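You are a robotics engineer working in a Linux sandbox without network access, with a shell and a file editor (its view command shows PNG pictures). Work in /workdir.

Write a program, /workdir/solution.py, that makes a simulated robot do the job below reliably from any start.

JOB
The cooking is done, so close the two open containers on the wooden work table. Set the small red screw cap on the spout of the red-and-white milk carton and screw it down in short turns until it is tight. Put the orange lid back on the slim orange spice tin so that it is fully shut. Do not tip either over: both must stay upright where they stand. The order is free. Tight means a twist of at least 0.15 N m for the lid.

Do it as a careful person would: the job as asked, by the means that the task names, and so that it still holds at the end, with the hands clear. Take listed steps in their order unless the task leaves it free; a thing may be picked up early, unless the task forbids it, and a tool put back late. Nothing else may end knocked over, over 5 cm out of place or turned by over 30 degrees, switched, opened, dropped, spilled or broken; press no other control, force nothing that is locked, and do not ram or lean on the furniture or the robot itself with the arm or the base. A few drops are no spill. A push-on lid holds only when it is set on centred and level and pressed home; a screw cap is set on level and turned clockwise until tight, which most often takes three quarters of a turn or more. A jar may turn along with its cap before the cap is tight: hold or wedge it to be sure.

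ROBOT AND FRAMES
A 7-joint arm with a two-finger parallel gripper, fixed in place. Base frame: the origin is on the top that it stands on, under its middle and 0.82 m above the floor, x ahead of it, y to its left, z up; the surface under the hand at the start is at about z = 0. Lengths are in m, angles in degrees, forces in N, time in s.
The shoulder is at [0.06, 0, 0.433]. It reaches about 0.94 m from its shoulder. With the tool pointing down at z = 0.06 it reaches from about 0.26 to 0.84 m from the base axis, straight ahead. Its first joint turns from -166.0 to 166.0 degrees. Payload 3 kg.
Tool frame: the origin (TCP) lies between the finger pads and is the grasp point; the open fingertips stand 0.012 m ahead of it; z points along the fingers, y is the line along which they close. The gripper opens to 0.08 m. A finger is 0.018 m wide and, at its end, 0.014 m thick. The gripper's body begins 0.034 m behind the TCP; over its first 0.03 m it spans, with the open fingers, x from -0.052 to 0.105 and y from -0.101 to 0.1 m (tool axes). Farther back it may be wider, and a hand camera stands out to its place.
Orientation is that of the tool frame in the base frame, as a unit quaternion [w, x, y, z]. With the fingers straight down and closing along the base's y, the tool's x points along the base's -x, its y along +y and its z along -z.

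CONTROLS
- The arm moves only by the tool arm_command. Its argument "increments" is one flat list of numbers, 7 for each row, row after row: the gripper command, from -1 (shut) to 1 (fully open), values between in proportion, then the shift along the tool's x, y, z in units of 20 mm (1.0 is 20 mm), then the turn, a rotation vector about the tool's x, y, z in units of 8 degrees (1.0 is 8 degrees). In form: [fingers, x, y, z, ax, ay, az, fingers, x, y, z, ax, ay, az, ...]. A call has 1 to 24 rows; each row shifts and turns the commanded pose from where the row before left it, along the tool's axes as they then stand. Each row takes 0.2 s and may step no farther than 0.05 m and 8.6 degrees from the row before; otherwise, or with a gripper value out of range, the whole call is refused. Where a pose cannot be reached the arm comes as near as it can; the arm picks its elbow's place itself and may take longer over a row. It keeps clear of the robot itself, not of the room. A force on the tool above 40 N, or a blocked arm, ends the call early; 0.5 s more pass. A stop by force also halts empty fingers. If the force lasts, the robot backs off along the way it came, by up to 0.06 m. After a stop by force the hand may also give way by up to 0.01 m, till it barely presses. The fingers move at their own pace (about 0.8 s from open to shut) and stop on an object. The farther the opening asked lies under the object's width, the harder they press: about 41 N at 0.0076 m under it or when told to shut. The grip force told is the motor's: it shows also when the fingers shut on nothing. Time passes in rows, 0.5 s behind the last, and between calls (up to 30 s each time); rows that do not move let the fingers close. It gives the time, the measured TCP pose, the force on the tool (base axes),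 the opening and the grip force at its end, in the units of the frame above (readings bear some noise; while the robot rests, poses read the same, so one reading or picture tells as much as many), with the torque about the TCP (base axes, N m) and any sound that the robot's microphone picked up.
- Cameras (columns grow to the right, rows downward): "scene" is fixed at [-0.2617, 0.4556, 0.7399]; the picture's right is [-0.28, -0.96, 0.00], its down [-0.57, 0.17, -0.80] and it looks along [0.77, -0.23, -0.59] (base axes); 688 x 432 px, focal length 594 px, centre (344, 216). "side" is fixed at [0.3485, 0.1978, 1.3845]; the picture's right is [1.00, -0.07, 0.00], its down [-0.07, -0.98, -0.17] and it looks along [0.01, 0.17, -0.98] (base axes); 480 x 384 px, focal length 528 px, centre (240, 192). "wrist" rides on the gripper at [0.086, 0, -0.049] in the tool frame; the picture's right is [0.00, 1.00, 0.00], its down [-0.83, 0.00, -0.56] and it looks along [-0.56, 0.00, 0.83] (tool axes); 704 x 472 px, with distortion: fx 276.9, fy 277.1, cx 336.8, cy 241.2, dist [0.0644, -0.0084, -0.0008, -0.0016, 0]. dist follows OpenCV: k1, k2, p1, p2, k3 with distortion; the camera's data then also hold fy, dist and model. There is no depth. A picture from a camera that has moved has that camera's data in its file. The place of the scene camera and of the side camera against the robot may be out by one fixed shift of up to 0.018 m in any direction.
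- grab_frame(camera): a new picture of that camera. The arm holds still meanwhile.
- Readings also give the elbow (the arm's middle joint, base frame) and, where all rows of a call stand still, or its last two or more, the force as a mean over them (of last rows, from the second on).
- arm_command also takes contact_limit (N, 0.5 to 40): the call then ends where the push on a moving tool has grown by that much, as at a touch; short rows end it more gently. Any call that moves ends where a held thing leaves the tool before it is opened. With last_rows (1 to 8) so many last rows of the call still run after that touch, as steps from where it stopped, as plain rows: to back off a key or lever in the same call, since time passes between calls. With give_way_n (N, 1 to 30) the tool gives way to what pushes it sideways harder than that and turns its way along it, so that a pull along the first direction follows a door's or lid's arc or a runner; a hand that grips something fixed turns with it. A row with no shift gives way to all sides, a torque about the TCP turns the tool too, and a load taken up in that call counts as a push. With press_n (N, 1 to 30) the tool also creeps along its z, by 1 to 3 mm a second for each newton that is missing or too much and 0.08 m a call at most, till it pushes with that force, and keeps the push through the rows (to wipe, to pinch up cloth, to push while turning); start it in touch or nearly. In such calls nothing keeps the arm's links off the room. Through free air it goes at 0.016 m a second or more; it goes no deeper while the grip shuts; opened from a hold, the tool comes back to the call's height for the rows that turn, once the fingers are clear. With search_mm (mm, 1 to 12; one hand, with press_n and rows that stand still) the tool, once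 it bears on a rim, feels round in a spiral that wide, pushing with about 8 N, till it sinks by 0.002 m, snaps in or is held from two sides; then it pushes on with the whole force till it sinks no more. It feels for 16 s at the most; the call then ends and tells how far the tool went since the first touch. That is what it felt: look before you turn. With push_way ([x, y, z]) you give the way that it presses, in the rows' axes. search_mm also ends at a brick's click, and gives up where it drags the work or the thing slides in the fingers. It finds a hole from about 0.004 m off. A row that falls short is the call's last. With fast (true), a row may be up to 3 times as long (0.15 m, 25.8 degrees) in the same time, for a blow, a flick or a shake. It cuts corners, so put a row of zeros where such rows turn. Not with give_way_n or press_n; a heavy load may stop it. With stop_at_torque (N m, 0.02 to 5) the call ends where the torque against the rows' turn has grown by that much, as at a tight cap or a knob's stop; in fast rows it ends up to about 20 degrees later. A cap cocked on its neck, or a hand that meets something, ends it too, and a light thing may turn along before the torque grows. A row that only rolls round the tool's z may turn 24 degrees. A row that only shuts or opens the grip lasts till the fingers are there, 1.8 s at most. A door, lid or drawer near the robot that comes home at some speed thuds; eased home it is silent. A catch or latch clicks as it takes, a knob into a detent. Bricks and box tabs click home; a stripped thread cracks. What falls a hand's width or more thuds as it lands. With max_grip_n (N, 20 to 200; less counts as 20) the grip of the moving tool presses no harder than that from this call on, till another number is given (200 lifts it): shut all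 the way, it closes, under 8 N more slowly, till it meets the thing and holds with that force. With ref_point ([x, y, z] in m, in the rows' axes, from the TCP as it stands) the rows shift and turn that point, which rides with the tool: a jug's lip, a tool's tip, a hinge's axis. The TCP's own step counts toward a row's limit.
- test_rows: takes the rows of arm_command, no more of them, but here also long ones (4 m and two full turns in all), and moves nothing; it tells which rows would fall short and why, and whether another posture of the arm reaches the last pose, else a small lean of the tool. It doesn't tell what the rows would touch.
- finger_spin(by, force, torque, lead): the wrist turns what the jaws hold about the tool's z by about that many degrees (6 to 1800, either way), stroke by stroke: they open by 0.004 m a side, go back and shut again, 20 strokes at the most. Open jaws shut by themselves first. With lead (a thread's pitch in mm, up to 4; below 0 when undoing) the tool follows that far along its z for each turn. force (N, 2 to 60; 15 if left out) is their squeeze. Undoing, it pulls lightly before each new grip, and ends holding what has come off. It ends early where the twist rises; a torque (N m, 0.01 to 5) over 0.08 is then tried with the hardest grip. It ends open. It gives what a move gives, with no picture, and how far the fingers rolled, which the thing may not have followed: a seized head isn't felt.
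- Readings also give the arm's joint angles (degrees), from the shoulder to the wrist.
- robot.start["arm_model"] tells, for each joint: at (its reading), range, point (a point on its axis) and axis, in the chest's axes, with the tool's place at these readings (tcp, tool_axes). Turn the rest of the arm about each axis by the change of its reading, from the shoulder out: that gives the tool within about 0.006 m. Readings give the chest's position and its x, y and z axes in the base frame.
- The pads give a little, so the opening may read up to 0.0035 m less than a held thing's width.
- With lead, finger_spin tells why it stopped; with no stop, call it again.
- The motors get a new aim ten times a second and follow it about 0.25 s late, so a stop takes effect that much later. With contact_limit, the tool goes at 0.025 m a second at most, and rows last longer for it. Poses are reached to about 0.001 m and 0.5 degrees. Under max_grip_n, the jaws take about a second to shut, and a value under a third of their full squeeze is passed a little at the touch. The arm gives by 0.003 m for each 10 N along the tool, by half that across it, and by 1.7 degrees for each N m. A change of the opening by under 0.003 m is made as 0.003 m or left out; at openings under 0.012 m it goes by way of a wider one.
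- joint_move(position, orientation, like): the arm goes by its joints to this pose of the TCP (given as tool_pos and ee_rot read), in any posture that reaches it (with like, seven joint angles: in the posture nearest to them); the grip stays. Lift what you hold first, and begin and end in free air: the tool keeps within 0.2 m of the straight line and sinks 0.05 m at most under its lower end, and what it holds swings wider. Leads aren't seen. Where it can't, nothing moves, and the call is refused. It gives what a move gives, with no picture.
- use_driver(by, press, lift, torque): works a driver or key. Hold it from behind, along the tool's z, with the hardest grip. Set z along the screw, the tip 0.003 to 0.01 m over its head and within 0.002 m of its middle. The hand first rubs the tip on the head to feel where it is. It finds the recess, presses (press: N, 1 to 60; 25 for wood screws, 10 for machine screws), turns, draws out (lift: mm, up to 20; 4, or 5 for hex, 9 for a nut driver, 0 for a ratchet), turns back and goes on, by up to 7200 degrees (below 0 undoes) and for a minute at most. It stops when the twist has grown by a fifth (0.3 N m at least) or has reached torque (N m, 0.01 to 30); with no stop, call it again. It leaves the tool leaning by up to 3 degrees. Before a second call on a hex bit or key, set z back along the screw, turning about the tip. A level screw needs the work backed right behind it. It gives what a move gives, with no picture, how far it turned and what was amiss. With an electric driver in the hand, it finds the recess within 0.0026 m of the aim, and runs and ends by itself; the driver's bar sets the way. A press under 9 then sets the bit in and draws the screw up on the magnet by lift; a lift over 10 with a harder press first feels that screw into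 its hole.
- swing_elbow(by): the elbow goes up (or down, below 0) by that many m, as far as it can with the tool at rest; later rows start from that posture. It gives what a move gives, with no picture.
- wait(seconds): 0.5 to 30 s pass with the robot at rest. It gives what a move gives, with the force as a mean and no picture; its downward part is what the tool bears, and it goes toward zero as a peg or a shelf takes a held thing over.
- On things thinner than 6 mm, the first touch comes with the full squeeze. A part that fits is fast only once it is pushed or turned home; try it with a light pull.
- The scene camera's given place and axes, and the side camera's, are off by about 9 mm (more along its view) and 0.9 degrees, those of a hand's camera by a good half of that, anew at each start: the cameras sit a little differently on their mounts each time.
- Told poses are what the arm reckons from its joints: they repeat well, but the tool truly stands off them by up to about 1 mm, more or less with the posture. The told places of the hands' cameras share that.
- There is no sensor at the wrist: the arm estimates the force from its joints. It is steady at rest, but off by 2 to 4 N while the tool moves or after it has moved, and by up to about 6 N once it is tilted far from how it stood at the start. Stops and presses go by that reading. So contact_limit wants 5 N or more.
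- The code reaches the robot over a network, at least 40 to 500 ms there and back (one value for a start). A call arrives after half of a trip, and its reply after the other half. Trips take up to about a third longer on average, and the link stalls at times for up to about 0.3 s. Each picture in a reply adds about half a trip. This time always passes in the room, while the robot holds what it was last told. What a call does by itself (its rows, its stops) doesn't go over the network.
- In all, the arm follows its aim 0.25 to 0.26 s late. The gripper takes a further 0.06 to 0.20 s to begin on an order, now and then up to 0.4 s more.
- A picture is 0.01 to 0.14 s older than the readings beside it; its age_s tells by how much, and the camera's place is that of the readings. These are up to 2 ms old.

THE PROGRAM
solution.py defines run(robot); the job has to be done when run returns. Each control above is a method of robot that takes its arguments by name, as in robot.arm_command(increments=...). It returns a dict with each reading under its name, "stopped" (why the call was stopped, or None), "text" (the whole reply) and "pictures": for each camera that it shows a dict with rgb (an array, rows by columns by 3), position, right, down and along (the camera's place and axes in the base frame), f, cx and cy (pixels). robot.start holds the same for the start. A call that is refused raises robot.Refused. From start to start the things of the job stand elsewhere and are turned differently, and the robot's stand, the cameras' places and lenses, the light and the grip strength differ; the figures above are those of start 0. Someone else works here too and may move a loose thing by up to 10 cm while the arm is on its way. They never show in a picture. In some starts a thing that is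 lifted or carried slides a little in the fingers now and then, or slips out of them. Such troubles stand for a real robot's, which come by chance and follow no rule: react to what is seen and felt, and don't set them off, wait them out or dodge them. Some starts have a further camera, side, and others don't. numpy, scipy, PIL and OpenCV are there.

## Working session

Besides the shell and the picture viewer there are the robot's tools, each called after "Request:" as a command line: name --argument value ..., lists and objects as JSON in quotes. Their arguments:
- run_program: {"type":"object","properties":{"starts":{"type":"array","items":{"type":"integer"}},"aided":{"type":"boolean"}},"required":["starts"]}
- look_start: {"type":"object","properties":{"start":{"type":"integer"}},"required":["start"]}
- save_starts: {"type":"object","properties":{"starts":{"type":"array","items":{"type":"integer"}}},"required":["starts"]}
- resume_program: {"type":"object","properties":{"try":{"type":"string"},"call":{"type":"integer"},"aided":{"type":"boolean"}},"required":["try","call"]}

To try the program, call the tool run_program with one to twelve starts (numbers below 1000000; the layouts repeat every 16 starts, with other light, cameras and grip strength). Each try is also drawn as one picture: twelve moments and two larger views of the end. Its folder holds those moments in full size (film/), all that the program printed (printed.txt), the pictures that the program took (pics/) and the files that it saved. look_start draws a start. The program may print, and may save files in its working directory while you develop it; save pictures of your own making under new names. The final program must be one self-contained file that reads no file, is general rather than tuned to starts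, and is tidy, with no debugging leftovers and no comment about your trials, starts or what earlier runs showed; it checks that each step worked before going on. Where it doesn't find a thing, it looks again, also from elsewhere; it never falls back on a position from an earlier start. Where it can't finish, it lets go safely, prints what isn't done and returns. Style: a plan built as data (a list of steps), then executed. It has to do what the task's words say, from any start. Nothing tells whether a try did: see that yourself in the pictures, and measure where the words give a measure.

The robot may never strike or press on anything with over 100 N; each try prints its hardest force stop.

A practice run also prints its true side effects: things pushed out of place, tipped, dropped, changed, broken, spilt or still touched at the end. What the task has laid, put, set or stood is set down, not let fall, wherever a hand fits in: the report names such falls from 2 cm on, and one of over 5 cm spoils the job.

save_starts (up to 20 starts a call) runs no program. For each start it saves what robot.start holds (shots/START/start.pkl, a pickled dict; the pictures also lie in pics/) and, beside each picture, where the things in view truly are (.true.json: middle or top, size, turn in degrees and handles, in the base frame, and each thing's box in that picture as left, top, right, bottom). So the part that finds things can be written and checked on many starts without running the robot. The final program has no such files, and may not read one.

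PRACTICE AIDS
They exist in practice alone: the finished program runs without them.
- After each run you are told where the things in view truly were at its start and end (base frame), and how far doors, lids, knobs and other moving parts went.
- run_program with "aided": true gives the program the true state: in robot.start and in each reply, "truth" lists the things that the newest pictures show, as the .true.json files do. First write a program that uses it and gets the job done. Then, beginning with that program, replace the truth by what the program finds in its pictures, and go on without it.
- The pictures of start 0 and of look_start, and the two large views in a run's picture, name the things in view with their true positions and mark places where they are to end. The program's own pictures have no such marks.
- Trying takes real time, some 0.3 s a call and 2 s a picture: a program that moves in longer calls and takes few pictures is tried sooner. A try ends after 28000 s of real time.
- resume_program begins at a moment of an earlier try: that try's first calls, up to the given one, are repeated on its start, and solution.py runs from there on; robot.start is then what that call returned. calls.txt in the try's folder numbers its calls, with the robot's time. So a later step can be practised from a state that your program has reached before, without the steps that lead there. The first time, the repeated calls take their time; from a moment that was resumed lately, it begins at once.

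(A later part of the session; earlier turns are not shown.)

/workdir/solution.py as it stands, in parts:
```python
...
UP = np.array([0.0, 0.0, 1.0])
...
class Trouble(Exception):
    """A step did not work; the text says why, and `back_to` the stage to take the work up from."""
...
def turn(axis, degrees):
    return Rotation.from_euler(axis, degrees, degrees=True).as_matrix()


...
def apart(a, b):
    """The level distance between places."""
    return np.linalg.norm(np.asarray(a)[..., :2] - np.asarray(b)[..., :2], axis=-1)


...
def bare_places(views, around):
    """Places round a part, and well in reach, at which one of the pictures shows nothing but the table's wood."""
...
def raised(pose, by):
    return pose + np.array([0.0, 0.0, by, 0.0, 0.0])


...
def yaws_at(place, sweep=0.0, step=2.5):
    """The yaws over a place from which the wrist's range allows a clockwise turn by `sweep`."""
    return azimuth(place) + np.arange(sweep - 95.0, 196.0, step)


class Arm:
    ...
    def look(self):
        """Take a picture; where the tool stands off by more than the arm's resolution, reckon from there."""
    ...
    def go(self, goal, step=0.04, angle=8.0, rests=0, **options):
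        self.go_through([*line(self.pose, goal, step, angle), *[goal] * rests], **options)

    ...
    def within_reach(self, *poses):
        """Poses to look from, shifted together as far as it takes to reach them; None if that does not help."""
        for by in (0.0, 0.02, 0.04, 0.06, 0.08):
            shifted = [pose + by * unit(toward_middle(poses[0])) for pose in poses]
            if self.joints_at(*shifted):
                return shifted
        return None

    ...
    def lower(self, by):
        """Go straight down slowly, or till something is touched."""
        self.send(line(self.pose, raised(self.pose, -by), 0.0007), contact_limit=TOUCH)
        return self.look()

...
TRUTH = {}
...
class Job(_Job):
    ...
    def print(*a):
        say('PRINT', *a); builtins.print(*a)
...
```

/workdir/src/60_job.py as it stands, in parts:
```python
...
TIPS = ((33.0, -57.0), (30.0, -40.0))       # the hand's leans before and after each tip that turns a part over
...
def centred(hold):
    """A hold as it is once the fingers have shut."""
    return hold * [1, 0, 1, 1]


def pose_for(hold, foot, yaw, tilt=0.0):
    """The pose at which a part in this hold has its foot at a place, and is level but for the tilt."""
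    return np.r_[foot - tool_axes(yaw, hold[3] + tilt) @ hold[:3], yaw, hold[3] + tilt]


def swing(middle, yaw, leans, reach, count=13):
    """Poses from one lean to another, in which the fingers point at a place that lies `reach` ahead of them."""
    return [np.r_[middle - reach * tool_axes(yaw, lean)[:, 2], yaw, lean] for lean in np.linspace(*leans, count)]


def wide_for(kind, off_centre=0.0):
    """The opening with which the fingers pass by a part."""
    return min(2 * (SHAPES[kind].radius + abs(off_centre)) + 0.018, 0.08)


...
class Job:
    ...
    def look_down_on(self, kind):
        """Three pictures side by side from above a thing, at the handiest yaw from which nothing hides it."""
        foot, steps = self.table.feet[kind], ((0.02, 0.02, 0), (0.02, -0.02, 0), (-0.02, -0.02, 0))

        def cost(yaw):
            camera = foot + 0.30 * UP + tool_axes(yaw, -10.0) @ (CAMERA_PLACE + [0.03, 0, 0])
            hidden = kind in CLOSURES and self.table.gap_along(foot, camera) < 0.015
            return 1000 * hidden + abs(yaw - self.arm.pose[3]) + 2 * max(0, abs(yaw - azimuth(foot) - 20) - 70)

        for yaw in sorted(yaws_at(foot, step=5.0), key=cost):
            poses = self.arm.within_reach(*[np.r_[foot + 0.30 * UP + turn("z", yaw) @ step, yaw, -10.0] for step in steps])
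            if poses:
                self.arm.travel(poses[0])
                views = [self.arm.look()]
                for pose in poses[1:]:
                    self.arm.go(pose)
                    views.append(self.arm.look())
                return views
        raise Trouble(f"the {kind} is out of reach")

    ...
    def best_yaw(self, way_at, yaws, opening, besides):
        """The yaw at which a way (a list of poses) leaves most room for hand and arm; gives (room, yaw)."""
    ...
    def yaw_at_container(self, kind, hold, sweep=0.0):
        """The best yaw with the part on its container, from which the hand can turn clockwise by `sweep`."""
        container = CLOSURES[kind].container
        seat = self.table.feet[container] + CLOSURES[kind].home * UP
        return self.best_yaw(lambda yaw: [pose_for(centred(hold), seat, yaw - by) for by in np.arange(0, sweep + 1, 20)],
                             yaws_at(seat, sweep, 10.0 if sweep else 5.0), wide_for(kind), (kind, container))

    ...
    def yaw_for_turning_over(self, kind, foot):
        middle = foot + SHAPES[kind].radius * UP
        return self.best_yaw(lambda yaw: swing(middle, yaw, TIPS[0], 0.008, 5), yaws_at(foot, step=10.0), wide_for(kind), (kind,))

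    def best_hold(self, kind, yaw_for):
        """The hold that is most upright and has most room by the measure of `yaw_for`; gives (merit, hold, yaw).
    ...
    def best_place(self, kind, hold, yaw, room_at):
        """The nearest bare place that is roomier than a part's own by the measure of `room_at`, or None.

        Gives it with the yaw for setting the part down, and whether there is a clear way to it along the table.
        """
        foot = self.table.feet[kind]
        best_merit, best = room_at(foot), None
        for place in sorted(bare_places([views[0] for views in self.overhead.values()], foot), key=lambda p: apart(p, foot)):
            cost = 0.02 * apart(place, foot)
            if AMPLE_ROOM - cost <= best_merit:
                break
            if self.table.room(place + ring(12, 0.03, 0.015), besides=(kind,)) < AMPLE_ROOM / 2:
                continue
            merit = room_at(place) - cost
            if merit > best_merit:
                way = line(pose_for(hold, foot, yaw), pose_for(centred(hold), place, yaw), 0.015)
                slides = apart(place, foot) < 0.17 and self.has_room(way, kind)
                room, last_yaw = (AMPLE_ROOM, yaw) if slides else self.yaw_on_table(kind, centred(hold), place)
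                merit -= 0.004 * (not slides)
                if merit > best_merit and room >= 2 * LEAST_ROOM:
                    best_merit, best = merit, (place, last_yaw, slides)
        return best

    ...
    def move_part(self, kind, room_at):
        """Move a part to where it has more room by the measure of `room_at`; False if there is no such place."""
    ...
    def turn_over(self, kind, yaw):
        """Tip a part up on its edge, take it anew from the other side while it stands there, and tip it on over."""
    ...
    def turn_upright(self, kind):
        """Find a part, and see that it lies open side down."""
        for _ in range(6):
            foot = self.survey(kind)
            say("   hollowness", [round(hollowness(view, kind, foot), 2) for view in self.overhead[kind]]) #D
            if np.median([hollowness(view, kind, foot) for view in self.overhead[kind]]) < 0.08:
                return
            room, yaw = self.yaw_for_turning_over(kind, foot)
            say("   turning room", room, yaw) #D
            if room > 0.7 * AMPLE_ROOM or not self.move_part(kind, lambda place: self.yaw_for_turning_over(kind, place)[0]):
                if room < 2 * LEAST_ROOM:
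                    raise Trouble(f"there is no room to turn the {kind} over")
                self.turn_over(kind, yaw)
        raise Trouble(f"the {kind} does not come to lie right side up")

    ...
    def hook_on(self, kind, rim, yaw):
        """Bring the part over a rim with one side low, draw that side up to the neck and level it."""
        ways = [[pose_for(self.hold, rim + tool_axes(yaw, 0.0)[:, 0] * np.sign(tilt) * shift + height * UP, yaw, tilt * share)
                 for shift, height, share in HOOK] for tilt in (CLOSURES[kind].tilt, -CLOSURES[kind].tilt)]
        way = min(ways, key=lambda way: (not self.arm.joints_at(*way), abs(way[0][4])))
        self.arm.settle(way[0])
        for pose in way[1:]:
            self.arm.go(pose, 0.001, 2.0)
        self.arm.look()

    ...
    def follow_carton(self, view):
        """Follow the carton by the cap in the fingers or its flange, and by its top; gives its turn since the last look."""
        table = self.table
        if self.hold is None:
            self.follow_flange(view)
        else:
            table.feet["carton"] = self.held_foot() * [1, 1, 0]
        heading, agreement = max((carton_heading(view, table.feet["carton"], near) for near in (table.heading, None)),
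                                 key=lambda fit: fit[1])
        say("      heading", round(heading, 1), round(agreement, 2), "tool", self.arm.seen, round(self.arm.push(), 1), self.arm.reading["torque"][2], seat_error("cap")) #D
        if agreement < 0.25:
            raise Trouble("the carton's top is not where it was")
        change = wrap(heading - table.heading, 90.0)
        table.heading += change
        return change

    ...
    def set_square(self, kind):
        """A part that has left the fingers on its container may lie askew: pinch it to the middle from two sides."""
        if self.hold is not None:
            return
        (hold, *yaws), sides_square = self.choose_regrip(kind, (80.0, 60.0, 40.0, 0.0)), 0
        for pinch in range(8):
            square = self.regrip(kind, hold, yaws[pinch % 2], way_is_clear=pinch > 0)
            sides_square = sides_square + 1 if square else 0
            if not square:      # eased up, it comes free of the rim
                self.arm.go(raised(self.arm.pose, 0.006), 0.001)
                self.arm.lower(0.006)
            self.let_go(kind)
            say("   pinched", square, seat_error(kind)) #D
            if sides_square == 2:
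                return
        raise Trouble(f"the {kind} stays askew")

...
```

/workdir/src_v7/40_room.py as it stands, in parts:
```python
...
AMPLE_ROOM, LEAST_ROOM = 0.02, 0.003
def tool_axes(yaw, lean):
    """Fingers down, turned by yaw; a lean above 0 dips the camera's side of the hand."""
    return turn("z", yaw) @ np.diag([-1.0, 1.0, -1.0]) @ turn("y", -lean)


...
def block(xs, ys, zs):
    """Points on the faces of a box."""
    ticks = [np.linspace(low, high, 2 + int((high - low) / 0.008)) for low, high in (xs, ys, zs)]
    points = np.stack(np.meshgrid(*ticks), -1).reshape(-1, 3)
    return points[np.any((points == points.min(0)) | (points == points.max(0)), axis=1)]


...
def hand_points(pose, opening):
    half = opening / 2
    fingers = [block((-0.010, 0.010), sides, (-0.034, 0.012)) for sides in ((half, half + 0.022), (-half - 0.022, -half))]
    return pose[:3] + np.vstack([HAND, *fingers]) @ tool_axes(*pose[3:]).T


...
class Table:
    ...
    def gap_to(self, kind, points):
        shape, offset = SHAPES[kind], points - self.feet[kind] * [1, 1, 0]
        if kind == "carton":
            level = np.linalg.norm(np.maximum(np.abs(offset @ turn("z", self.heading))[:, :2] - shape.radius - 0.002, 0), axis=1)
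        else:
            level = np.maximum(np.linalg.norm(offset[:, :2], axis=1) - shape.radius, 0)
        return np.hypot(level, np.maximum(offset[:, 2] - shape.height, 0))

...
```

Request:
run_program --starts '[10,45,40,50,52,37]' --aided true

```text
start 10: the program ran to its end; ended at 693 s after 614 calls; force stops 0; side effects: none; picture: runs/036_start10/film.png
truly, at the start (base frame, m): milk carton middle [0.334, 0.202, 0.099], turned 4.0 degrees; cinnamon tin middle [0.615, 0.515, 0.054], turned -111.0 degrees; coffee mill wheel middle [0.669, -0.047, 0.183], turned to 0.0 degrees (shut 0.0, open 360.0); unshelled almond middle [0.453, 0.069, 0.015], turned -135.0 degrees; unshelled almond middle [0.425, 0.095, 0.015], turned -137.0 degrees; unshelled almond middle [0.416, 0.034, 0.015], turned -131.0 degrees; unshelled almond middle [0.401, 0.117, 0.015], turned -131.0 degrees; unshelled almond middle [0.393, 0.059, 0.015], turned -145.0 degrees; glazed bowl middle [0.506, 0.202, 0.025], turned -42.0 degrees; almond basket middle [0.392, 0.06, 0.015], turned -135.0 degrees; unshelled almond middle [0.367, 0.083, 0.015], turned -131.0 degrees; unshelled almond middle [0.384, -0.001, 0.015], turned -143.0 degrees; unshelled almond middle [0.36, 0.026, 0.015], turned -143.0 degrees; unshelled almond middle [0.335, 0.052, 0.015], turned -126.0 degrees; green-banded coffee cup middle [0.609, 0.275, 0.029], turned 165.0 degrees; lid middle [0.41, 0.297, 0.006], turned 135.0 degrees
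truly, at the end (base frame, m): milk carton middle [0.334, 0.201, 0.099], turned 4.0 degrees; cinnamon tin middle [0.598, 0.509, 0.054], turned -115.0 degrees; almond cracker lever middle [0.563, -0.309, 0.231], turned to -0.0 degrees (shut 0.0, open 80.0); lid middle [0.334, 0.201, 0.196], turned -16.0 degrees; coffee mill wheel middle [0.669, -0.047, 0.183], turned to 0.0 degrees (shut 0.0, open 360.0); citrus press lever middle [0.45, -0.436, 0.346], turned to -0.0 degrees (shut 0.0, open 80.0); unshelled almond middle [0.384, -0.001, 0.015], turned -143.0 degrees; unshelled almond middle [0.36, 0.026, 0.015], turned -143.0 degrees; unshelled almond middle [0.416, 0.034, 0.015], turned -131.0 degrees; unshelled almond middle [0.393, 0.059, 0.015], turned -145.0 degrees; drinking glass middle [0.237, -0.166, 0.045], turned 44.0 degrees; unshelled almond middle [0.335, 0.052, 0.015], turned -126.0 degrees; small clay dish middle [0.262, -0.035, 0.015], turned 135.0 degrees; almond basket middle [0.392, 0.06, 0.015], turned -135.0 degrees; unshelled almond middle [0.453, 0.069, 0.015], turned -135.0 degrees; unshelled almond middle [0.367, 0.083, 0.015], turned -131.0 degrees
truly, parts that move: coffee mill wheel turns from 0 (shut) to 360 (open) degrees: 0 at the start, 0 to 0 on the way, 0 at the end; almond cracker lever turns from 0 (shut) to 80 (open) degrees: -0 at the start, -0 to -0 on the way, -0 at the end; citrus press lever turns from 0 (shut) to 80 (open) degrees: -0 at the start, -0 to -0 on the way, -0 at the end
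Could not pick up the cap: the arm did not get there: stopped in row 13: the held thing left the tool; the commanded pose is now the measured one
Could not set the cap on the spout: practice drop
Could not set the lid on the tin: practice drop
Could not see that the lid sits squarely: the fingers shut to 0.000 m, not on the lid
Could not see that the lid lies right side up: the lid is nowhere to be seen
Could not see that the lid lies right side up: the lid is nowhere to be seen
Could not see that the lid lies right side up: the lid is nowhere to be seen
Could not see that the lid lies right side up: the lid is nowhere to be seen
Could not see that the lid lies right side up: the lid is nowhere to be seen
Could not see that the lid lies right side up: the lid is nowhere to be seen
Not done: see that the lid lies right side up; bring the lid into the open; pick up the lid; set the lid on the tin; see that the lid sits squarely; press the lid home; check the lid

start 45: the program ran to its end; ended at 523 s after 374 calls; force stops 0; side effects: milk/cap on the floor; picture: runs/036_start45/film.png
truly, at the start (base frame, m): milk carton middle [0.314, 0.373, 0.099], turned -85.0 degrees; cinnamon tin middle [0.458, 0.432, 0.054], turned 161.0 degrees; cinnamon tin lid middle [0.488, 0.516, 0.007], turned 135.0 degrees; lid middle [0.41, 0.297, 0.006], turned 135.0 degrees
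truly, at the end (base frame, m): milk carton middle [0.314, 0.373, 0.099], turned -85.0 degrees; cinnamon tin middle [0.457, 0.432, 0.054], turned 161.0 degrees; cinnamon tin lid middle [0.457, 0.432, 0.103], turned 69.0 degrees; green-banded coffee cup middle [0.609, 0.275, 0.029], turned 165.0 degrees; glazed bowl middle [0.506, 0.202, 0.025], turned -42.0 degrees; chocolate box middle [0.725, 0.421, 0.05], turned -127.0 degrees; unshelled almond middle [0.401, 0.117, 0.015], turned -131.0 degrees; noodle box middle [0.817, 0.499, 0.06], turned -141.0 degrees; unshelled almond middle [0.425, 0.095, 0.015], turned -137.0 degrees
truly, parts that move: coffee mill wheel turns from 0 (shut) to 360 (open) degrees: 0 at the start, 0 to 0 on the way, 0 at the end; almond cracker lever turns from 0 (shut) to 80 (open) degrees: -0 at the start, -0 to -0 on the way, -0 at the end; citrus press lever turns from 0 (shut) to 80 (open) degrees: -0 at the start, -0 to -0 on the way, -0 at the end
Could not set the cap on the spout: practice drop
Could not see that the cap sits squarely: the fingers shut to 0.021 m, not on the cap
Could not see that the cap lies right side up: the cap is nowhere to be seen
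Could not see that the cap lies right side up: the cap is nowhere to be seen
Could not see that the cap lies right side up: the cap is nowhere to be seen
Could not see that the cap lies right side up: the cap is nowhere to be seen
Could not see that the cap lies right side up: the cap is nowhere to be seen
Could not see that the cap lies right side up: the cap is nowhere to be seen
Could not set the lid on the tin: practice drop
Not done: see that the cap lies right side up; bring the cap into the open; pick up the cap; set the cap on the spout; see that the cap sits squarely; screw the cap tight; check the cap

start 40: the program ran to its end; ended at 857 s after 790 calls; force stops 1, the hardest at 40 N; side effects: none; picture: runs/036_start40/film.png
truly, at the start (base frame, m): milk carton middle [0.211, 0.299, 0.099], turned -161.0 degrees; cinnamon tin middle [0.535, 0.544, 0.054], turned 160.0 degrees; coffee mill wheel middle [0.633, -0.082, 0.183], turned to 0.0 degrees (shut 0.0, open 360.0); glazed bowl middle [0.47, 0.166, 0.025], turned -42.0 degrees; unshelled almond middle [0.418, 0.034, 0.015], turned -135.0 degrees; unshelled almond middle [0.389, 0.06, 0.015], turned -137.0 degrees; unshelled almond middle [0.366, 0.082, 0.015], turned -131.0 degrees; green-banded coffee cup middle [0.574, 0.239, 0.029], turned 165.0 degrees; unshelled almond middle [0.358, 0.024, 0.015], turned -145.0 degrees; unshelled almond middle [0.38, -0.001, 0.015], turned -131.0 degrees; unshelled almond middle [0.331, 0.048, 0.015], turned -131.0 degrees; almond basket middle [0.357, 0.025, 0.015], turned -135.0 degrees; lid middle [0.375, 0.262, 0.006], turned 135.0 degrees; unshelled almond middle [0.325, -0.009, 0.015], turned -143.0 degrees; unshelled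 almond middle [0.348, -0.036, 0.015], turned -143.0 degrees; unshelled almond middle [0.299, 0.017, 0.015], turned -126.0 degrees
truly, at the end (base frame, m): milk carton middle [0.207, 0.299, 0.099], turned -164.0 degrees; cinnamon tin middle [0.546, 0.55, 0.054], turned 154.0 degrees; coffee mill wheel middle [0.633, -0.082, 0.183], turned to 0.0 degrees (shut 0.0, open 360.0); almond cracker lever middle [0.528, -0.344, 0.231], turned to -0.0 degrees (shut 0.0, open 80.0); unshelled almond middle [0.38, -0.001, 0.015], turned -131.0 degrees; unshelled almond middle [0.348, -0.036, 0.015], turned -143.0 degrees; unshelled almond middle [0.418, 0.034, 0.015], turned -135.0 degrees; unshelled almond middle [0.358, 0.024, 0.015], turned -145.0 degrees; unshelled almond middle [0.325, -0.009, 0.015], turned -143.0 degrees; unshelled almond middle [0.389, 0.06, 0.015], turned -137.0 degrees; almond basket middle [0.357, 0.025, 0.015], turned -135.0 degrees; unshelled almond middle [0.331, 0.048, 0.015], turned -131.0 degrees; unshelled almond middle [0.299, 0.017, 0.015], turned -126.0 degrees; unshelled almond middle [0.366, 0.082, 0.015], turned -131.0 degrees; lid middle [0.207, 0.299, 0.196], turned -102.0 degrees; small clay dish middle [0.226, -0.071, 0.015], turned 135.0 degrees
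truly, parts that move: coffee mill wheel turns from 0 (shut) to 360 (open) degrees: 0 at the start, 0 to 0 on the way, 0 at the end; left table drawer slides from 0 (shut) to 328 (open) mm: 0 at the start, 0 to 0 on the way, 0 at the end; almond cracker lever turns from 0 (shut) to 80 (open) degrees: -0 at the start, -0 to -0 on the way, -0 at the end
Could not set the cap on the spout: practice drop
Could not see that the cap sits squarely: the arm did not get there: stopped in row 5: the force on the tool passed its limit at 40 N (the readings are from after the stop); the commanded pose is now the measured one
Could not see that the cap sits squarely: the fingers shut to 0.021 m, not on the cap
Could not pick up the cap: the arm did not get there: stopped in row 4: the held thing left the tool; the commanded pose is now the measured one
Could not set the lid on the tin: practice drop
Could not see that the lid sits squarely: the lid stays askew
Could not see that the lid sits squarely: the fingers shut to 0.044 m, not on the lid
Could not see that the lid lies right side up: the lid is nowhere to be seen
Could not see that the lid lies right side up: the lid is nowhere to be seen
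Could not see that the lid lies right side up: the lid is nowhere to be seen
Could not see that the lid lies right side up: the lid is nowhere to be seen
Could not see that the lid lies right side up: the lid is nowhere to be seen
Not done: see that the lid lies right side up; bring the lid into the open; pick up the lid; set the lid on the tin; see that the lid sits squarely; press the lid home; check the lid

start 50: the program ran to its end; ended at 331 s after 333 calls; force stops 0; side effects: none; picture: runs/036_start50/film.png
truly, at the start (base frame, m): milk carton middle [0.506, 0.337, 0.099], turned -120.0 degrees; cinnamon tin middle [0.619, 0.479, 0.054], turned 134.0 degrees; coffee mill wheel middle [0.633, -0.082, 0.183], turned to 0.0 degrees (shut 0.0, open 360.0); glazed bowl middle [0.47, 0.166, 0.025], turned -42.0 degrees; unshelled almond middle [0.389, 0.06, 0.015], turned -137.0 degrees; unshelled almond middle [0.418, 0.034, 0.015], turned -135.0 degrees; unshelled almond middle [0.366, 0.082, 0.015], turned -131.0 degrees; unshelled almond middle [0.358, 0.024, 0.015], turned -145.0 degrees; unshelled almond middle [0.38, -0.001, 0.015], turned -131.0 degrees; unshelled almond middle [0.331, 0.048, 0.015], turned -131.0 degrees; almond basket middle [0.357, 0.025, 0.015], turned -135.0 degrees; green-banded coffee cup middle [0.574, 0.239, 0.029], turned 165.0 degrees; unshelled almond middle [0.325, -0.009, 0.015], turned -143.0 degrees; unshelled almond middle [0.299, 0.017, 0.015], turned -126.0 degrees; unshelled almond middle [0.348, -0.036, 0.015], turned -143.0 degrees; lid middle [0.375, 0.262, 0.006], turned 135.0 degrees
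truly, at the end (base frame, m): milk carton middle [0.505, 0.337, 0.099], turned -119.0 degrees; cinnamon tin middle [0.618, 0.479, 0.054], turned 134.0 degrees; cinnamon tin lid middle [0.618, 0.479, 0.103], turned 97.0 degrees; lid middle [0.505, 0.337, 0.196], turned -73.0 degrees; chocolate box middle [0.689, 0.385, 0.05], turned -127.0 degrees; noodle box middle [0.781, 0.463, 0.06], turned -141.0 degrees; green-banded coffee cup middle [0.574, 0.239, 0.029], turned 165.0 degrees; brass weight middle [0.845, 0.301, 0.022], turned -135.0 degrees; brass weight middle [0.813, 0.269, 0.018], turned -135.0 degrees; brass weight middle [0.884, 0.339, 0.03], turned -135.0 degrees; brass weight middle [0.788, 0.244, 0.014], turned -135.0 degrees; brass weight middle [0.93, 0.385, 0.038], turned -135.0 degrees; glazed bowl middle [0.47, 0.166, 0.025], turned -42.0 degrees
truly, parts that move: coffee mill wheel turns from 0 (shut) to 360 (open) degrees: 0 at the start, 0 to 0 on the way, 0 at the end; left table drawer slides from 0 (shut) to 328 (open) mm: 0 at the start, 0 to 0 on the way, 0 at the end
Could not set the cap on the spout: practice drop
Could not set the lid on the tin: practice drop
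Both containers are closed.

start 52: the program ran to its end; ended at 484 s after 511 calls; force stops 0; side effects: tin/cap on the floor; picture: runs/036_start52/film.png
truly, at the start (base frame, m): milk carton middle [0.188, 0.256, 0.099], turned -81.0 degrees; cinnamon tin middle [0.298, 0.387, 0.054], turned 115.0 degrees; coffee mill wheel middle [0.598, -0.117, 0.183], turned to 0.0 degrees (shut 0.0, open 360.0); green-banded coffee cup middle [0.538, 0.204, 0.029], turned 165.0 degrees; glazed bowl middle [0.435, 0.131, 0.025], turned -42.0 degrees; chocolate box middle [0.654, 0.35, 0.05], turned -127.0 degrees; lid middle [0.339, 0.226, 0.006], turned 135.0 degrees; unshelled almond middle [0.382, -0.002, 0.015], turned -135.0 degrees
truly, at the end (base frame, m): milk carton middle [0.186, 0.256, 0.099], turned -82.0 degrees; cinnamon tin middle [0.298, 0.387, 0.054], turned 115.0 degrees; coffee mill wheel middle [0.598, -0.117, 0.183], turned to 0.0 degrees (shut 0.0, open 360.0); lid middle [0.186, 0.256, 0.196], turned 63.0 degrees; unshelled almond middle [0.382, -0.002, 0.015], turned -135.0 degrees; unshelled almond middle [0.354, 0.025, 0.015], turned -137.0 degrees; unshelled almond middle [0.33, 0.047, 0.015], turned -131.0 degrees; unshelled almond middle [0.345, -0.036, 0.015], turned -131.0 degrees; unshelled almond middle [0.322, -0.012, 0.015], turned -145.0 degrees; glazed bowl middle [0.435, 0.131, 0.025], turned -42.0 degrees; unshelled almond middle [0.296, 0.012, 0.015], turned -131.0 degrees; almond basket middle [0.322, -0.011, 0.015], turned -135.0 degrees; unshelled almond middle [0.313, -0.072, 0.015], turned -143.0 degrees; unshelled almond middle [0.29, -0.045, 0.015], turned -143.0 degrees; unshelled almond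 middle [0.264, -0.018, 0.015], turned -126.0 degrees; almond cracker lever middle [0.492, -0.379, 0.231], turned to -0.0 degrees (shut 0.0, open 80.0)
truly, parts that move: coffee mill wheel turns from 0 (shut) to 360 (open) degrees: 0 at the start, 0 to 0 on the way, 0 at the end; left table drawer slides from 0 (shut) to 328 (open) mm: 0 at the start, 0 to 0 on the way, 0 at the end; almond cracker lever turns from 0 (shut) to 80 (open) degrees: -0 at the start, -0 to -0 on the way, -0 at the end
Could not set the cap on the spout: practice drop
Could not set the lid on the tin: practice drop
Could not see that the lid sits squarely: the fingers shut to 0.039 m, not on the lid
Could not see that the lid lies right side up: the lid is nowhere to be seen
Could not see that the lid lies right side up: the lid is nowhere to be seen
Could not see that the lid lies right side up: the lid is nowhere to be seen
Could not see that the lid lies right side up: the lid is nowhere to be seen
Could not see that the lid lies right side up: the lid is nowhere to be seen
Could not see that the lid lies right side up: the lid is nowhere to be seen
Not done: see that the lid lies right side up; bring the lid into the open; pick up the lid; set the lid on the tin; see that the lid sits squarely; press the lid home; check the lid

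start 37: the program ran to its end; ended at 334 s after 360 calls; force stops 0; side effects: none; picture: runs/036_start37/film.png
truly, at the start (base frame, m): milk carton middle [0.197, 0.322, 0.099], turned -152.0 degrees; cinnamon tin middle [0.602, 0.488, 0.054], turned -18.0 degrees; lid middle [0.375, 0.262, 0.006], turned 135.0 degrees; glazed bowl middle [0.47, 0.166, 0.025], turned -42.0 degrees; unshelled almond middle [0.366, 0.082, 0.015], turned -131.0 degrees
truly, at the end (base frame, m): milk carton middle [0.197, 0.32, 0.099], turned -153.0 degrees; cinnamon tin middle [0.602, 0.488, 0.054], turned -19.0 degrees; cinnamon tin lid middle [0.602, 0.488, 0.103], turned 115.0 degrees; chocolate box middle [0.689, 0.385, 0.05], turned -127.0 degrees; noodle box middle [0.781, 0.463, 0.06], turned -141.0 degrees; green-banded coffee cup middle [0.574, 0.239, 0.029], turned 165.0 degrees; brass weight middle [0.845, 0.301, 0.022], turned -135.0 degrees; brass weight middle [0.813, 0.269, 0.018], turned -135.0 degrees; brass weight middle [0.788, 0.244, 0.014], turned -135.0 degrees; brass weight middle [0.884, 0.339, 0.03], turned -135.0 degrees; brass weight middle [0.93, 0.385, 0.038], turned -135.0 degrees; glazed bowl middle [0.47, 0.166, 0.025], turned -42.0 degrees
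truly, parts that move: left table drawer slides from 0 (shut) to 328 (open) mm: 0 at the start, 0 to 0 on the way, 0 at the end
Could not set the cap on the spout: practice drop
Could not set the lid on the tin: practice drop
Both containers are closed.
```

```bash
cd /workdir && for s in 10 45 40 52; do echo "=== $s"; grep -E "FORCED DROP|pinched|Could not|grip |stopped|TRUE|HEARD" runs/036_start$s/dbg.txt | grep -v nowhere | cut -c1-200 | head -48; done
```

```text
=== 10
[38]    grip 0.0262 23.2
[42]    stopped: stopped in row 7: the force on the tool changed by as much as was asked; the commanded pose now lies on the row's line, as far along as the tool got [0.4089, 0.392, 0.0188] [  0.4089 
[59]    grip 0.0265 23.0
[61]    HEARD thud
[61]    TRUE MOVE lid [0.408 0.388 0.006] -> [0.407 0.383 0.014] tilt 48
[61]    stopped: stopped in row 13: the held thing left the tool; the commanded pose is now the measured one [0.4076, 0.3867, 0.2694] [ 0.4083  0.3874  0.27   73.4281  0.    ] [1.4, 0.4, 0.1]
[62]    TRUE MOVE lid [0.407 0.383 0.014] -> [0.396 0.362 0.013] tilt 144
[62] PRINT Could not pick up the cap: the arm did not get there: stopped in row 13: the held thing left the tool; the commanded pose is now the measured one
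[63]    TRUE MOVE lid [0.396 0.362 0.013] -> [0.394 0.358 0.006] tilt 180
[85]    grip 0.0265 22.9
[89]    stopped: stopped in row 11: the force on the tool changed by as much as was asked; the commanded pose now lies on the row's line, as far along as the tool got [0.4171, 0.3796, 0.0147] [  0.416
[110]    grip 0.0262 23.0
[113]    stopped: stopped in row 12: the force on the tool changed by as much as was asked; the commanded pose now lies on the row's line, as far along as the tool got [0.4064, 0.3878, 0.0193] [  0.40
[120]    stopped: stopped in row 16: the force on the tool changed by as much as was asked; the commanded pose now lies on the row's line, as far along as the tool got [0.4101, 0.3835, 0.018] [  0.410
[145]    grip 0.0265 23.3
[149]    TRUE SLIDE lid [  -0.5   -0.3    8.1 -147.6    0.     0.1] -> [   0.4    0.1    8.2 -156.7    0.     0.1] z 0.261
[160]    FORCED DROP result [-0.0035  0.0016  0.002 ] part [0.328, 0.206, 0.199] tilt 38 cont [0.334, 0.202] yaw 4.0 tilt 0 rel -106.0
[160] PRINT Could not set the cap on the spout: practice drop
[163]    regrip 0.0 80.0 96.22223062073705 0.02
[178]    grip 0.0278 22.7
[182]    pinched False part [0.334, 0.202, 0.199] tilt 0 cont [0.334, 0.202] yaw 4.0 tilt 0 rel -110.0
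[188]    grip 0.0265 22.2
[189]    pinched True part [0.334, 0.202, 0.199] tilt 0 cont [0.334, 0.202] yaw 4.0 tilt 0 rel -110.0
[195]    grip 0.0262 22.9
[196]    pinched True part [0.334, 0.202, 0.199] tilt 0 cont [0.334, 0.202] yaw 4.0 tilt 0 rel -111.0
[197]    regrip 0.0 100.0 106.16620965477773 0.02
[205]    grip 0.0265 23.1
[236]    grip 0.0262 23.0
[271]    grip 0.0262 23.1
[310]    grip 0.0262 23.4
[374]    grip 0.0483 23.2
[376]    TRUE SLIDE cinnamon tin lid [-0.4 -0.2  6.5 81.   0.  -0.2] -> [-0.2  0.3  6.1 70.   0.  -0.2] z 0.263
[382]    TRUE SLIDE cinnamon tin lid [-0.4 -0.1  6.7 70.2  0.  -0.3] -> [-0.5  0.2  6.1 80.2  0.  -0.2] z 0.154
[386]    TRUE MOVE cinnamon tin lid [0.62  0.517 0.116] -> [0.622 0.518 0.108] tilt 24
[389]    FORCED DROP result [0.006  0.0028 0.002 ] part [0.622, 0.518, 0.108] tilt 24 cont [0.615, 0.515] yaw -111.0 tilt 0 rel -102.0
[389] PRINT Could not set the lid on the tin: practice drop
[392]    regrip 0.0 80.0 104.94357586488164 0.02
[407]    grip 0.0453 23.0
[409]    stopped: stopped in row 9: the force on the tool changed by as much as was asked; the commanded pose now lies on the row's line, as far along as the tool got [0.6145, 0.515, 0.1143] [  0.6142
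[412]    pinched False part [0.612, 0.514, 0.108] tilt 25 cont [0.604, 0.51] yaw -118.0 tilt 0 rel -91.0
[420]    grip 0.0488 23.4
[421]    pinched True part [0.611, 0.513, 0.108] tilt 24 cont [0.604, 0.51] yaw -118.0 tilt 0 rel -92.0
[433]    grip 0.0446 23.1
[437]    TRUE MOVE cinnamon tin lid [0.615 0.516 0.113] -> [0.607 0.513 0.108] tilt 21
[437]    pinched False part [0.607, 0.513, 0.108] tilt 21 cont [0.6, 0.51] yaw -118.0 tilt 2 rel -95.0
[438]    TRUE MOVE cinnamon tin lid [0.607 0.513 0.108] -> [0.726 0.531 0.037] tilt 17
[439]    TRUE MOVE cinnamon tin lid [0.726 0.531 0.037] -> [0.79  0.596 0.007] tilt 180
[449]    grip 0.0 18.0
=== 45
[44]    grip 0.0263 26.2
[48]    stopped: stopped in row 9: the force on the tool changed by as much as was asked; the commanded pose now lies on the row's line, as far along as the tool got [0.3857, 0.2407, 0.0144] [  0.3861
[65]    grip 0.0263 26.5
[77]    TRUE MOVE lid [0.317 0.374 0.206] -> [0.332 0.382 0.2  ] tilt 99
[78]    TRUE MOVE lid [0.332 0.382 0.2  ] -> [0.331 0.39  0.199] tilt 94
[79]    HEARD thud, thud
[80]    FORCED DROP result [0.003  0.0007 0.002 ] part [0.331, 0.39, 0.199] tilt 94 cont [0.314, 0.373] yaw -85.0 tilt 0 rel 146.0
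[80] PRINT Could not set the cap on the spout: practice drop
[83]    regrip 0.0 80.0 114.90254758151184 0.02
[98]    grip 0.021 25.6
[98] PRINT Could not see that the cap sits squarely: the fingers shut to 0.021 m, not on the cap
[293]    grip 0.0476 26.1
[305]    TRUE MOVE cinnamon tin lid [0.453 0.433 0.116] -> [0.453 0.433 0.108] tilt 18
[308]    FORCED DROP result [-0.0046  0.0021  0.002 ] part [0.453, 0.433, 0.108] tilt 18 cont [0.458, 0.432] yaw 161.0 tilt 0 rel -93.0
[308] PRINT Could not set the lid on the tin: practice drop
[311]    regrip 0.0 80.0 228.34670676639485 0.02
[324]    grip 0.0487 25.8
[325]    pinched True part [0.455, 0.431, 0.104] tilt 0 cont [0.458, 0.432] yaw 161.0 tilt 0 rel -93.0
[331]    grip 0.0482 25.7
[332]    pinched True part [0.457, 0.432, 0.104] tilt 0 cont [0.457, 0.432] yaw 161.0 tilt 0 rel -92.0
[332]    regrip 0.0 0.0 68.34670676639485 0.02
[342]    grip 0.0487 26.3
[350]    HEARD snap
=== 40
[42]    grip 0.0262 33.5
[46]    stopped: stopped in row 9: the force on the tool changed by as much as was asked; the commanded pose now lies on the row's line, as far along as the tool got [0.459, 0.2933, 0.0147] [  0.4592 
[63]    grip 0.0261 33.8
[78]    FORCED DROP result [0.0052 0.0028 0.002 ] part [0.219, 0.304, 0.199] tilt 39 cont [0.211, 0.299] yaw -161.0 tilt 0 rel 72.0
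[78] PRINT Could not set the cap on the spout: practice drop
[81]    regrip 0.0 80.0 119.72904950490197 0.02
[100]    grip 0.0258 33.7
[101]    TRUE MOVE milk carton [0.209 0.299 0.099] -> [0.195 0.294 0.102] tilt 8
[101]    stopped: stopped in row 5: the force on the tool passed its limit at 40 N (the readings are from after the stop); the commanded pose is now the measured one [0.2126, 0.299, 0.2133] [  0.2113 
[102] PRINT Could not see that the cap sits squarely: the arm did not get there: stopped in row 5: the force on the tool passed its limit at 40 N (the readings are from after the stop); the commanded 
[104]    TRUE MOVE milk carton [0.195 0.294 0.102] -> [0.208 0.299 0.099] tilt 0
[104]    TRUE MOVE lid [0.206 0.299 0.204] -> [0.214 0.302 0.2  ] tilt 45
[105]    regrip 0.0 80.0 119.6785383267044 0.02
[120]    grip 0.0254 34.0
[121]    TRUE MOVE milk carton [0.207 0.299 0.099] -> [0.2   0.295 0.101] tilt 4
[121]    TRUE SLIDE lid [ -0.8  -1.2  10.  139.2  35.    0.2] -> [  1.   -0.8  14.2 176.   87.    0.2] z 0.202
[122]    stopped: stopped in row 4: the force on the tool changed by as much as was asked; the commanded pose now lies on the row's line, as far along as the tool got [0.209, 0.2984, 0.2163] [  0.2082
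[125]    TRUE MOVE lid [0.21  0.298 0.202] -> [0.224 0.305 0.2  ] tilt 91
[125]    pinched False part [0.224, 0.305, 0.2] tilt 91 cont [0.207, 0.298] yaw -165.0 tilt 0 rel 105.0
[126]    HEARD thud
[126]    TRUE MOVE lid [0.224 0.305 0.2  ] -> [0.257 0.305 0.018] tilt 143
[127]    TRUE MOVE lid [0.257 0.305 0.018] -> [0.258 0.352 0.006] tilt 180
[137]    grip 0.0213 34.1
[137] PRINT Could not see that the cap sits squarely: the fingers shut to 0.021 m, not on the cap
[175]    grip 0.0259 34.3
[177]    TRUE SLIDE lid [  4.9  -0.7   9.6 -25.5 180.   30. ] -> [  6.3  -0.5  13.2 -26.6 179.   30. ] z 0.255
[182]    stopped: stopped in row 18: the force on the tool changed by as much as was asked; the commanded pose now lies on the row's line, as far along as the tool got [0.3474, 0.4398, 0.0207] [  0.34
[205]    grip 0.0262 33.7
[208]    stopped: stopped in row 16: the force on the tool changed by as much as was asked; the commanded pose now lies on the row's line, as far along as the tool got [0.3392, 0.453, 0.0171] [  0.339
[215]    stopped: stopped in row 16: the force on the tool changed by as much as was asked; the commanded pose now lies on the row's line, as far along as the tool got [0.3414, 0.4484, 0.0173] [  0.34
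[240]    grip 0.0262 34.2
[242]    stopped: stopped in row 4: the held thing left the tool; the commanded pose is now the measured one [0.3456, 0.4408, 0.0764] [  0.3458   0.4414   0.27   152.042    8.    ] [0.3, 0.4, -1.3]
[243] PRINT Could not pick up the cap: the arm did not get there: stopped in row 4: the held thing left the tool; the commanded pose is now the measured one
[271]    grip 0.0261 34.1
[287]    stopped: stopped in row 5: the force on the tool changed by as much as was asked; the commanded pose now lies on the row's line, as far along as the tool got [0.2073, 0.2956, 0.2106] [  0.207
[290]    regrip 0.0 100.0 130.10832953612496 0.02
[300]    grip 0.0261 34.0
[335]    grip 0.0259 34.3
[368]    grip 0.0262 33.7
[430]    grip 0.0486 33.7
[436]    TRUE SLIDE cinnamon tin lid [-0.5  0.5  6.3 58.5  0.  -0.1] -> [-0.   0.3 12.9 45.5  0.  -0.1] z 0.148
[443]    FORCED DROP result [-0.0069  0.0001  0.002 ] part [0.527, 0.545, 0.108] tilt 25 cont [0.535, 0.544] yaw 160.0 tilt 0 rel -43.0
[443] PRINT Could not set the lid on the tin: practice drop
[446]    regrip 0.0 80.0 110.42535166791359 0.02
[461]    grip 0.045 34.2
[465]    pinched False part [0.539, 0.547, 0.108] tilt 21 cont [0.545, 0.548] yaw 151.0 tilt 0 rel -26.0
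[477]    grip 0.048 33.9
[481]    pinched False part [0.54, 0.547, 0.108] tilt 19 cont [0.545, 0.548] yaw 151.0 tilt 0 rel -23.0
=== 52
[48]    grip 0.0265 24.4
[55]    stopped: stopped in row 15: the force on the tool changed by as much as was asked; the commanded pose now lies on the row's line, as far along as the tool got [0.4495, 0.275, 0.0189] [ 0.4492 
[70]    grip 0.0263 23.6
[86]    FORCED DROP result [0.0024 0.0021 0.002 ] part [0.19, 0.258, 0.201] tilt 14 cont [0.188, 0.256] yaw -81.0 tilt 0 rel 54.0
[86] PRINT Could not set the cap on the spout: practice drop
[89]    regrip 8.0 40.0 248.7520740138141 0.02
[98]    grip 0.0267 24.0
[99]    pinched True part [0.188, 0.256, 0.199] tilt 0 cont [0.188, 0.256] yaw -81.0 tilt 0 rel 55.0
[105]    grip 0.0263 23.9
[106]    pinched True part [0.188, 0.256, 0.199] tilt 0 cont [0.188, 0.256] yaw -81.0 tilt 0 rel 55.0
[107]    regrip -8.0 60.0 98.72909160656738 0.02
[119]    grip 0.0263 24.4
[154]    grip 0.0265 24.2
[183]    grip 0.0265 23.7
[214]    grip 0.0262 24.6
[243]    grip 0.0265 24.3
[276]    grip 0.0263 23.7
[326]    grip 0.0489 23.8
[330]    TRUE SLIDE cinnamon tin lid [ 1.3  0.3  6.1 58.2  0.   0.1] -> [ 0.8  0.4  6.2 43.5  0.   0.2] z 0.262
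[337]    HEARD thud
[339]    FORCED DROP result [-0.0046  0.0044  0.002 ] part [0.294, 0.392, 0.116] tilt 0 cont [0.298, 0.387] yaw 115.0 tilt 0 rel 11.0
[339] PRINT Could not set the lid on the tin: practice drop
[342]    regrip 0.0 80.0 247.4877797395677 0.02
[357]    grip 0.0386 23.9
[357] PRINT Could not see that the lid sits squarely: the fingers shut to 0.039 m, not on the lid
```

```bash
cd /workdir && python - <<'E'
p='src/60_job.py'; s=open(p).read()
s=s.replace('''            if not square:      # eased up, it comes free of the rim
                self.arm.go(raised(self.arm.pose, 0.006), 0.001)
                self.arm.lower(0.006)
''','')
s=s.replace('''        """A part that has left the fingers on its container may lie askew: pinch it to the middle from two sides."""
''','''        """A part that has left the fingers on its container may lie askew: pinch it to the middle from two sides.

        It is not lifted, as it may be jammed on the rim.
        """
''')
open(p,'w').write(s)
E
./build.sh final; awk 'length>120{print FILENAME": "FNR": "length}' solution.py; python -m pyflakes solution.py 2>&1 | head; python - <<'E'
import ast,re
s=open('/workdir/solution.py').read(); t=ast.parse(s)
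names=[n.name for n in ast.walk(t) if isinstance(n,(ast.FunctionDef,ast.ClassDef))]+[x.id for n in t.body if isinstance(n,ast.Assign) for tt in n.targets for x in ast.walk(tt) if isinstance(x,ast.Name)]
for n in names:
    c=len(re.findall(r'\b'+n+r'\b',s))
    if c<2: print('unused',n)
print(re.findall(r'.*\b(?:say|err|truth|TRUTH|seat_error|open\()\b.*',s))
E
```

```text
1424 solution.py
solution.py: 477: 122
solution.py: 573: 129
solution.py: 893: 123
solution.py: 995: 121
solution.py: 1005: 130
solution.py: 1029: 125
solution.py: 1136: 124
solution.py: 1172: 126
solution.py: 1241: 124
python3.13: No module named pyflakes
unused run
[]
```

```bash
cd /workdir && python - <<'E'
def sub(p, old, new):
    s=open(p).read(); assert s.count(old)==1,(p,old); open(p,'w').write(s.replace(old,new))
R='src/40_room.py'; J='src/60_job.py'
sub(R,'''    fingers = [block((-0.010, 0.010), sides, (-0.034, 0.012)) for sides in ((half, half + 0.022), (-half - 0.022, -half))]
''','''    fingers = [block((-0.010, 0.010), (side, side + 0.022), (-0.034, 0.012)) for side in (half, -half - 0.022)]
''')
sub(R,'''            level = np.linalg.norm(np.maximum(np.abs(offset @ turn("z", self.heading))[:, :2] - shape.radius - 0.002, 0), axis=1)
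''','''            outside = np.abs(offset @ turn("z", self.heading))[:, :2] - shape.radius - 0.002
            level = np.linalg.norm(np.maximum(outside, 0), axis=1)
''')
sub(J,'''            poses = self.arm.within_reach(*[np.r_[foot + 0.30 * UP + turn("z", yaw) @ step, yaw, -10.0] for step in steps])
''','''            places = [foot + 0.30 * UP + turn("z", yaw) @ step for step in steps]
            poses = self.arm.within_reach(*[np.r_[place, yaw, -10.0] for place in places])
''')
sub(J,'''        return self.best_yaw(lambda yaw: [pose_for(centred(hold), seat, yaw - by) for by in np.arange(0, sweep + 1, 20)],
''','''        turns = np.arange(0, sweep + 1, 20)
        return self.best_yaw(lambda yaw: [pose_for(centred(hold), seat, yaw - by) for by in turns],
''')
sub(J,'''        return self.best_yaw(lambda yaw: swing(middle, yaw, TIPS[0], 0.008, 5), yaws_at(foot, step=10.0), wide_for(kind), (kind,))
''','''        return self.best_yaw(lambda yaw: swing(middle, yaw, TIPS[0], 0.008, 5), yaws_at(foot, step=10.0),
                             wide_for(kind), (kind,))
''')
sub(J,'''        for place in sorted(bare_places([views[0] for views in self.overhead.values()], foot), key=lambda p: apart(p, foot)):
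''','''        places = bare_places([views[0] for views in self.overhead.values()], foot)
        for place in sorted(places, key=lambda place: apart(place, foot)):
''')
sub(J,'''            if room > 0.7 * AMPLE_ROOM or not self.move_part(kind, lambda place: self.yaw_for_turning_over(kind, place)[0]):
                if room < 2 * LEAST_ROOM:
                    raise Trouble(f"there is no room to turn the {kind} over")
                self.turn_over(kind, yaw)
''','''            if room < 0.7 * AMPLE_ROOM and self.move_part(kind, lambda at: self.yaw_for_turning_over(kind, at)[0]):
                continue
            if room < 2 * LEAST_ROOM:
                raise Trouble(f"there is no room to turn the {kind} over")
            self.turn_over(kind, yaw)
''')
sub(J,'''        ways = [[pose_for(self.hold, rim + tool_axes(yaw, 0.0)[:, 0] * np.sign(tilt) * shift + height * UP, yaw, tilt * share)
''','''        ahead = tool_axes(yaw, 0.0)[:, 0]
        ways = [[pose_for(self.hold, rim + ahead * np.sign(tilt) * shift + height * UP, yaw, tilt * share)
''')
sub(J,'''        """Follow the carton by the cap in the fingers or its flange, and by its top; gives its turn since the last look."""
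''','''        """Follow the carton by its top, and by the held cap or its flange; gives its turn since the last look."""
''')
E
./build.sh final; awk 'length>120{print FILENAME": "FNR": "length}' solution.py; ./build.sh dev
```

```text
1431 solution.py
1545 solution.py
```

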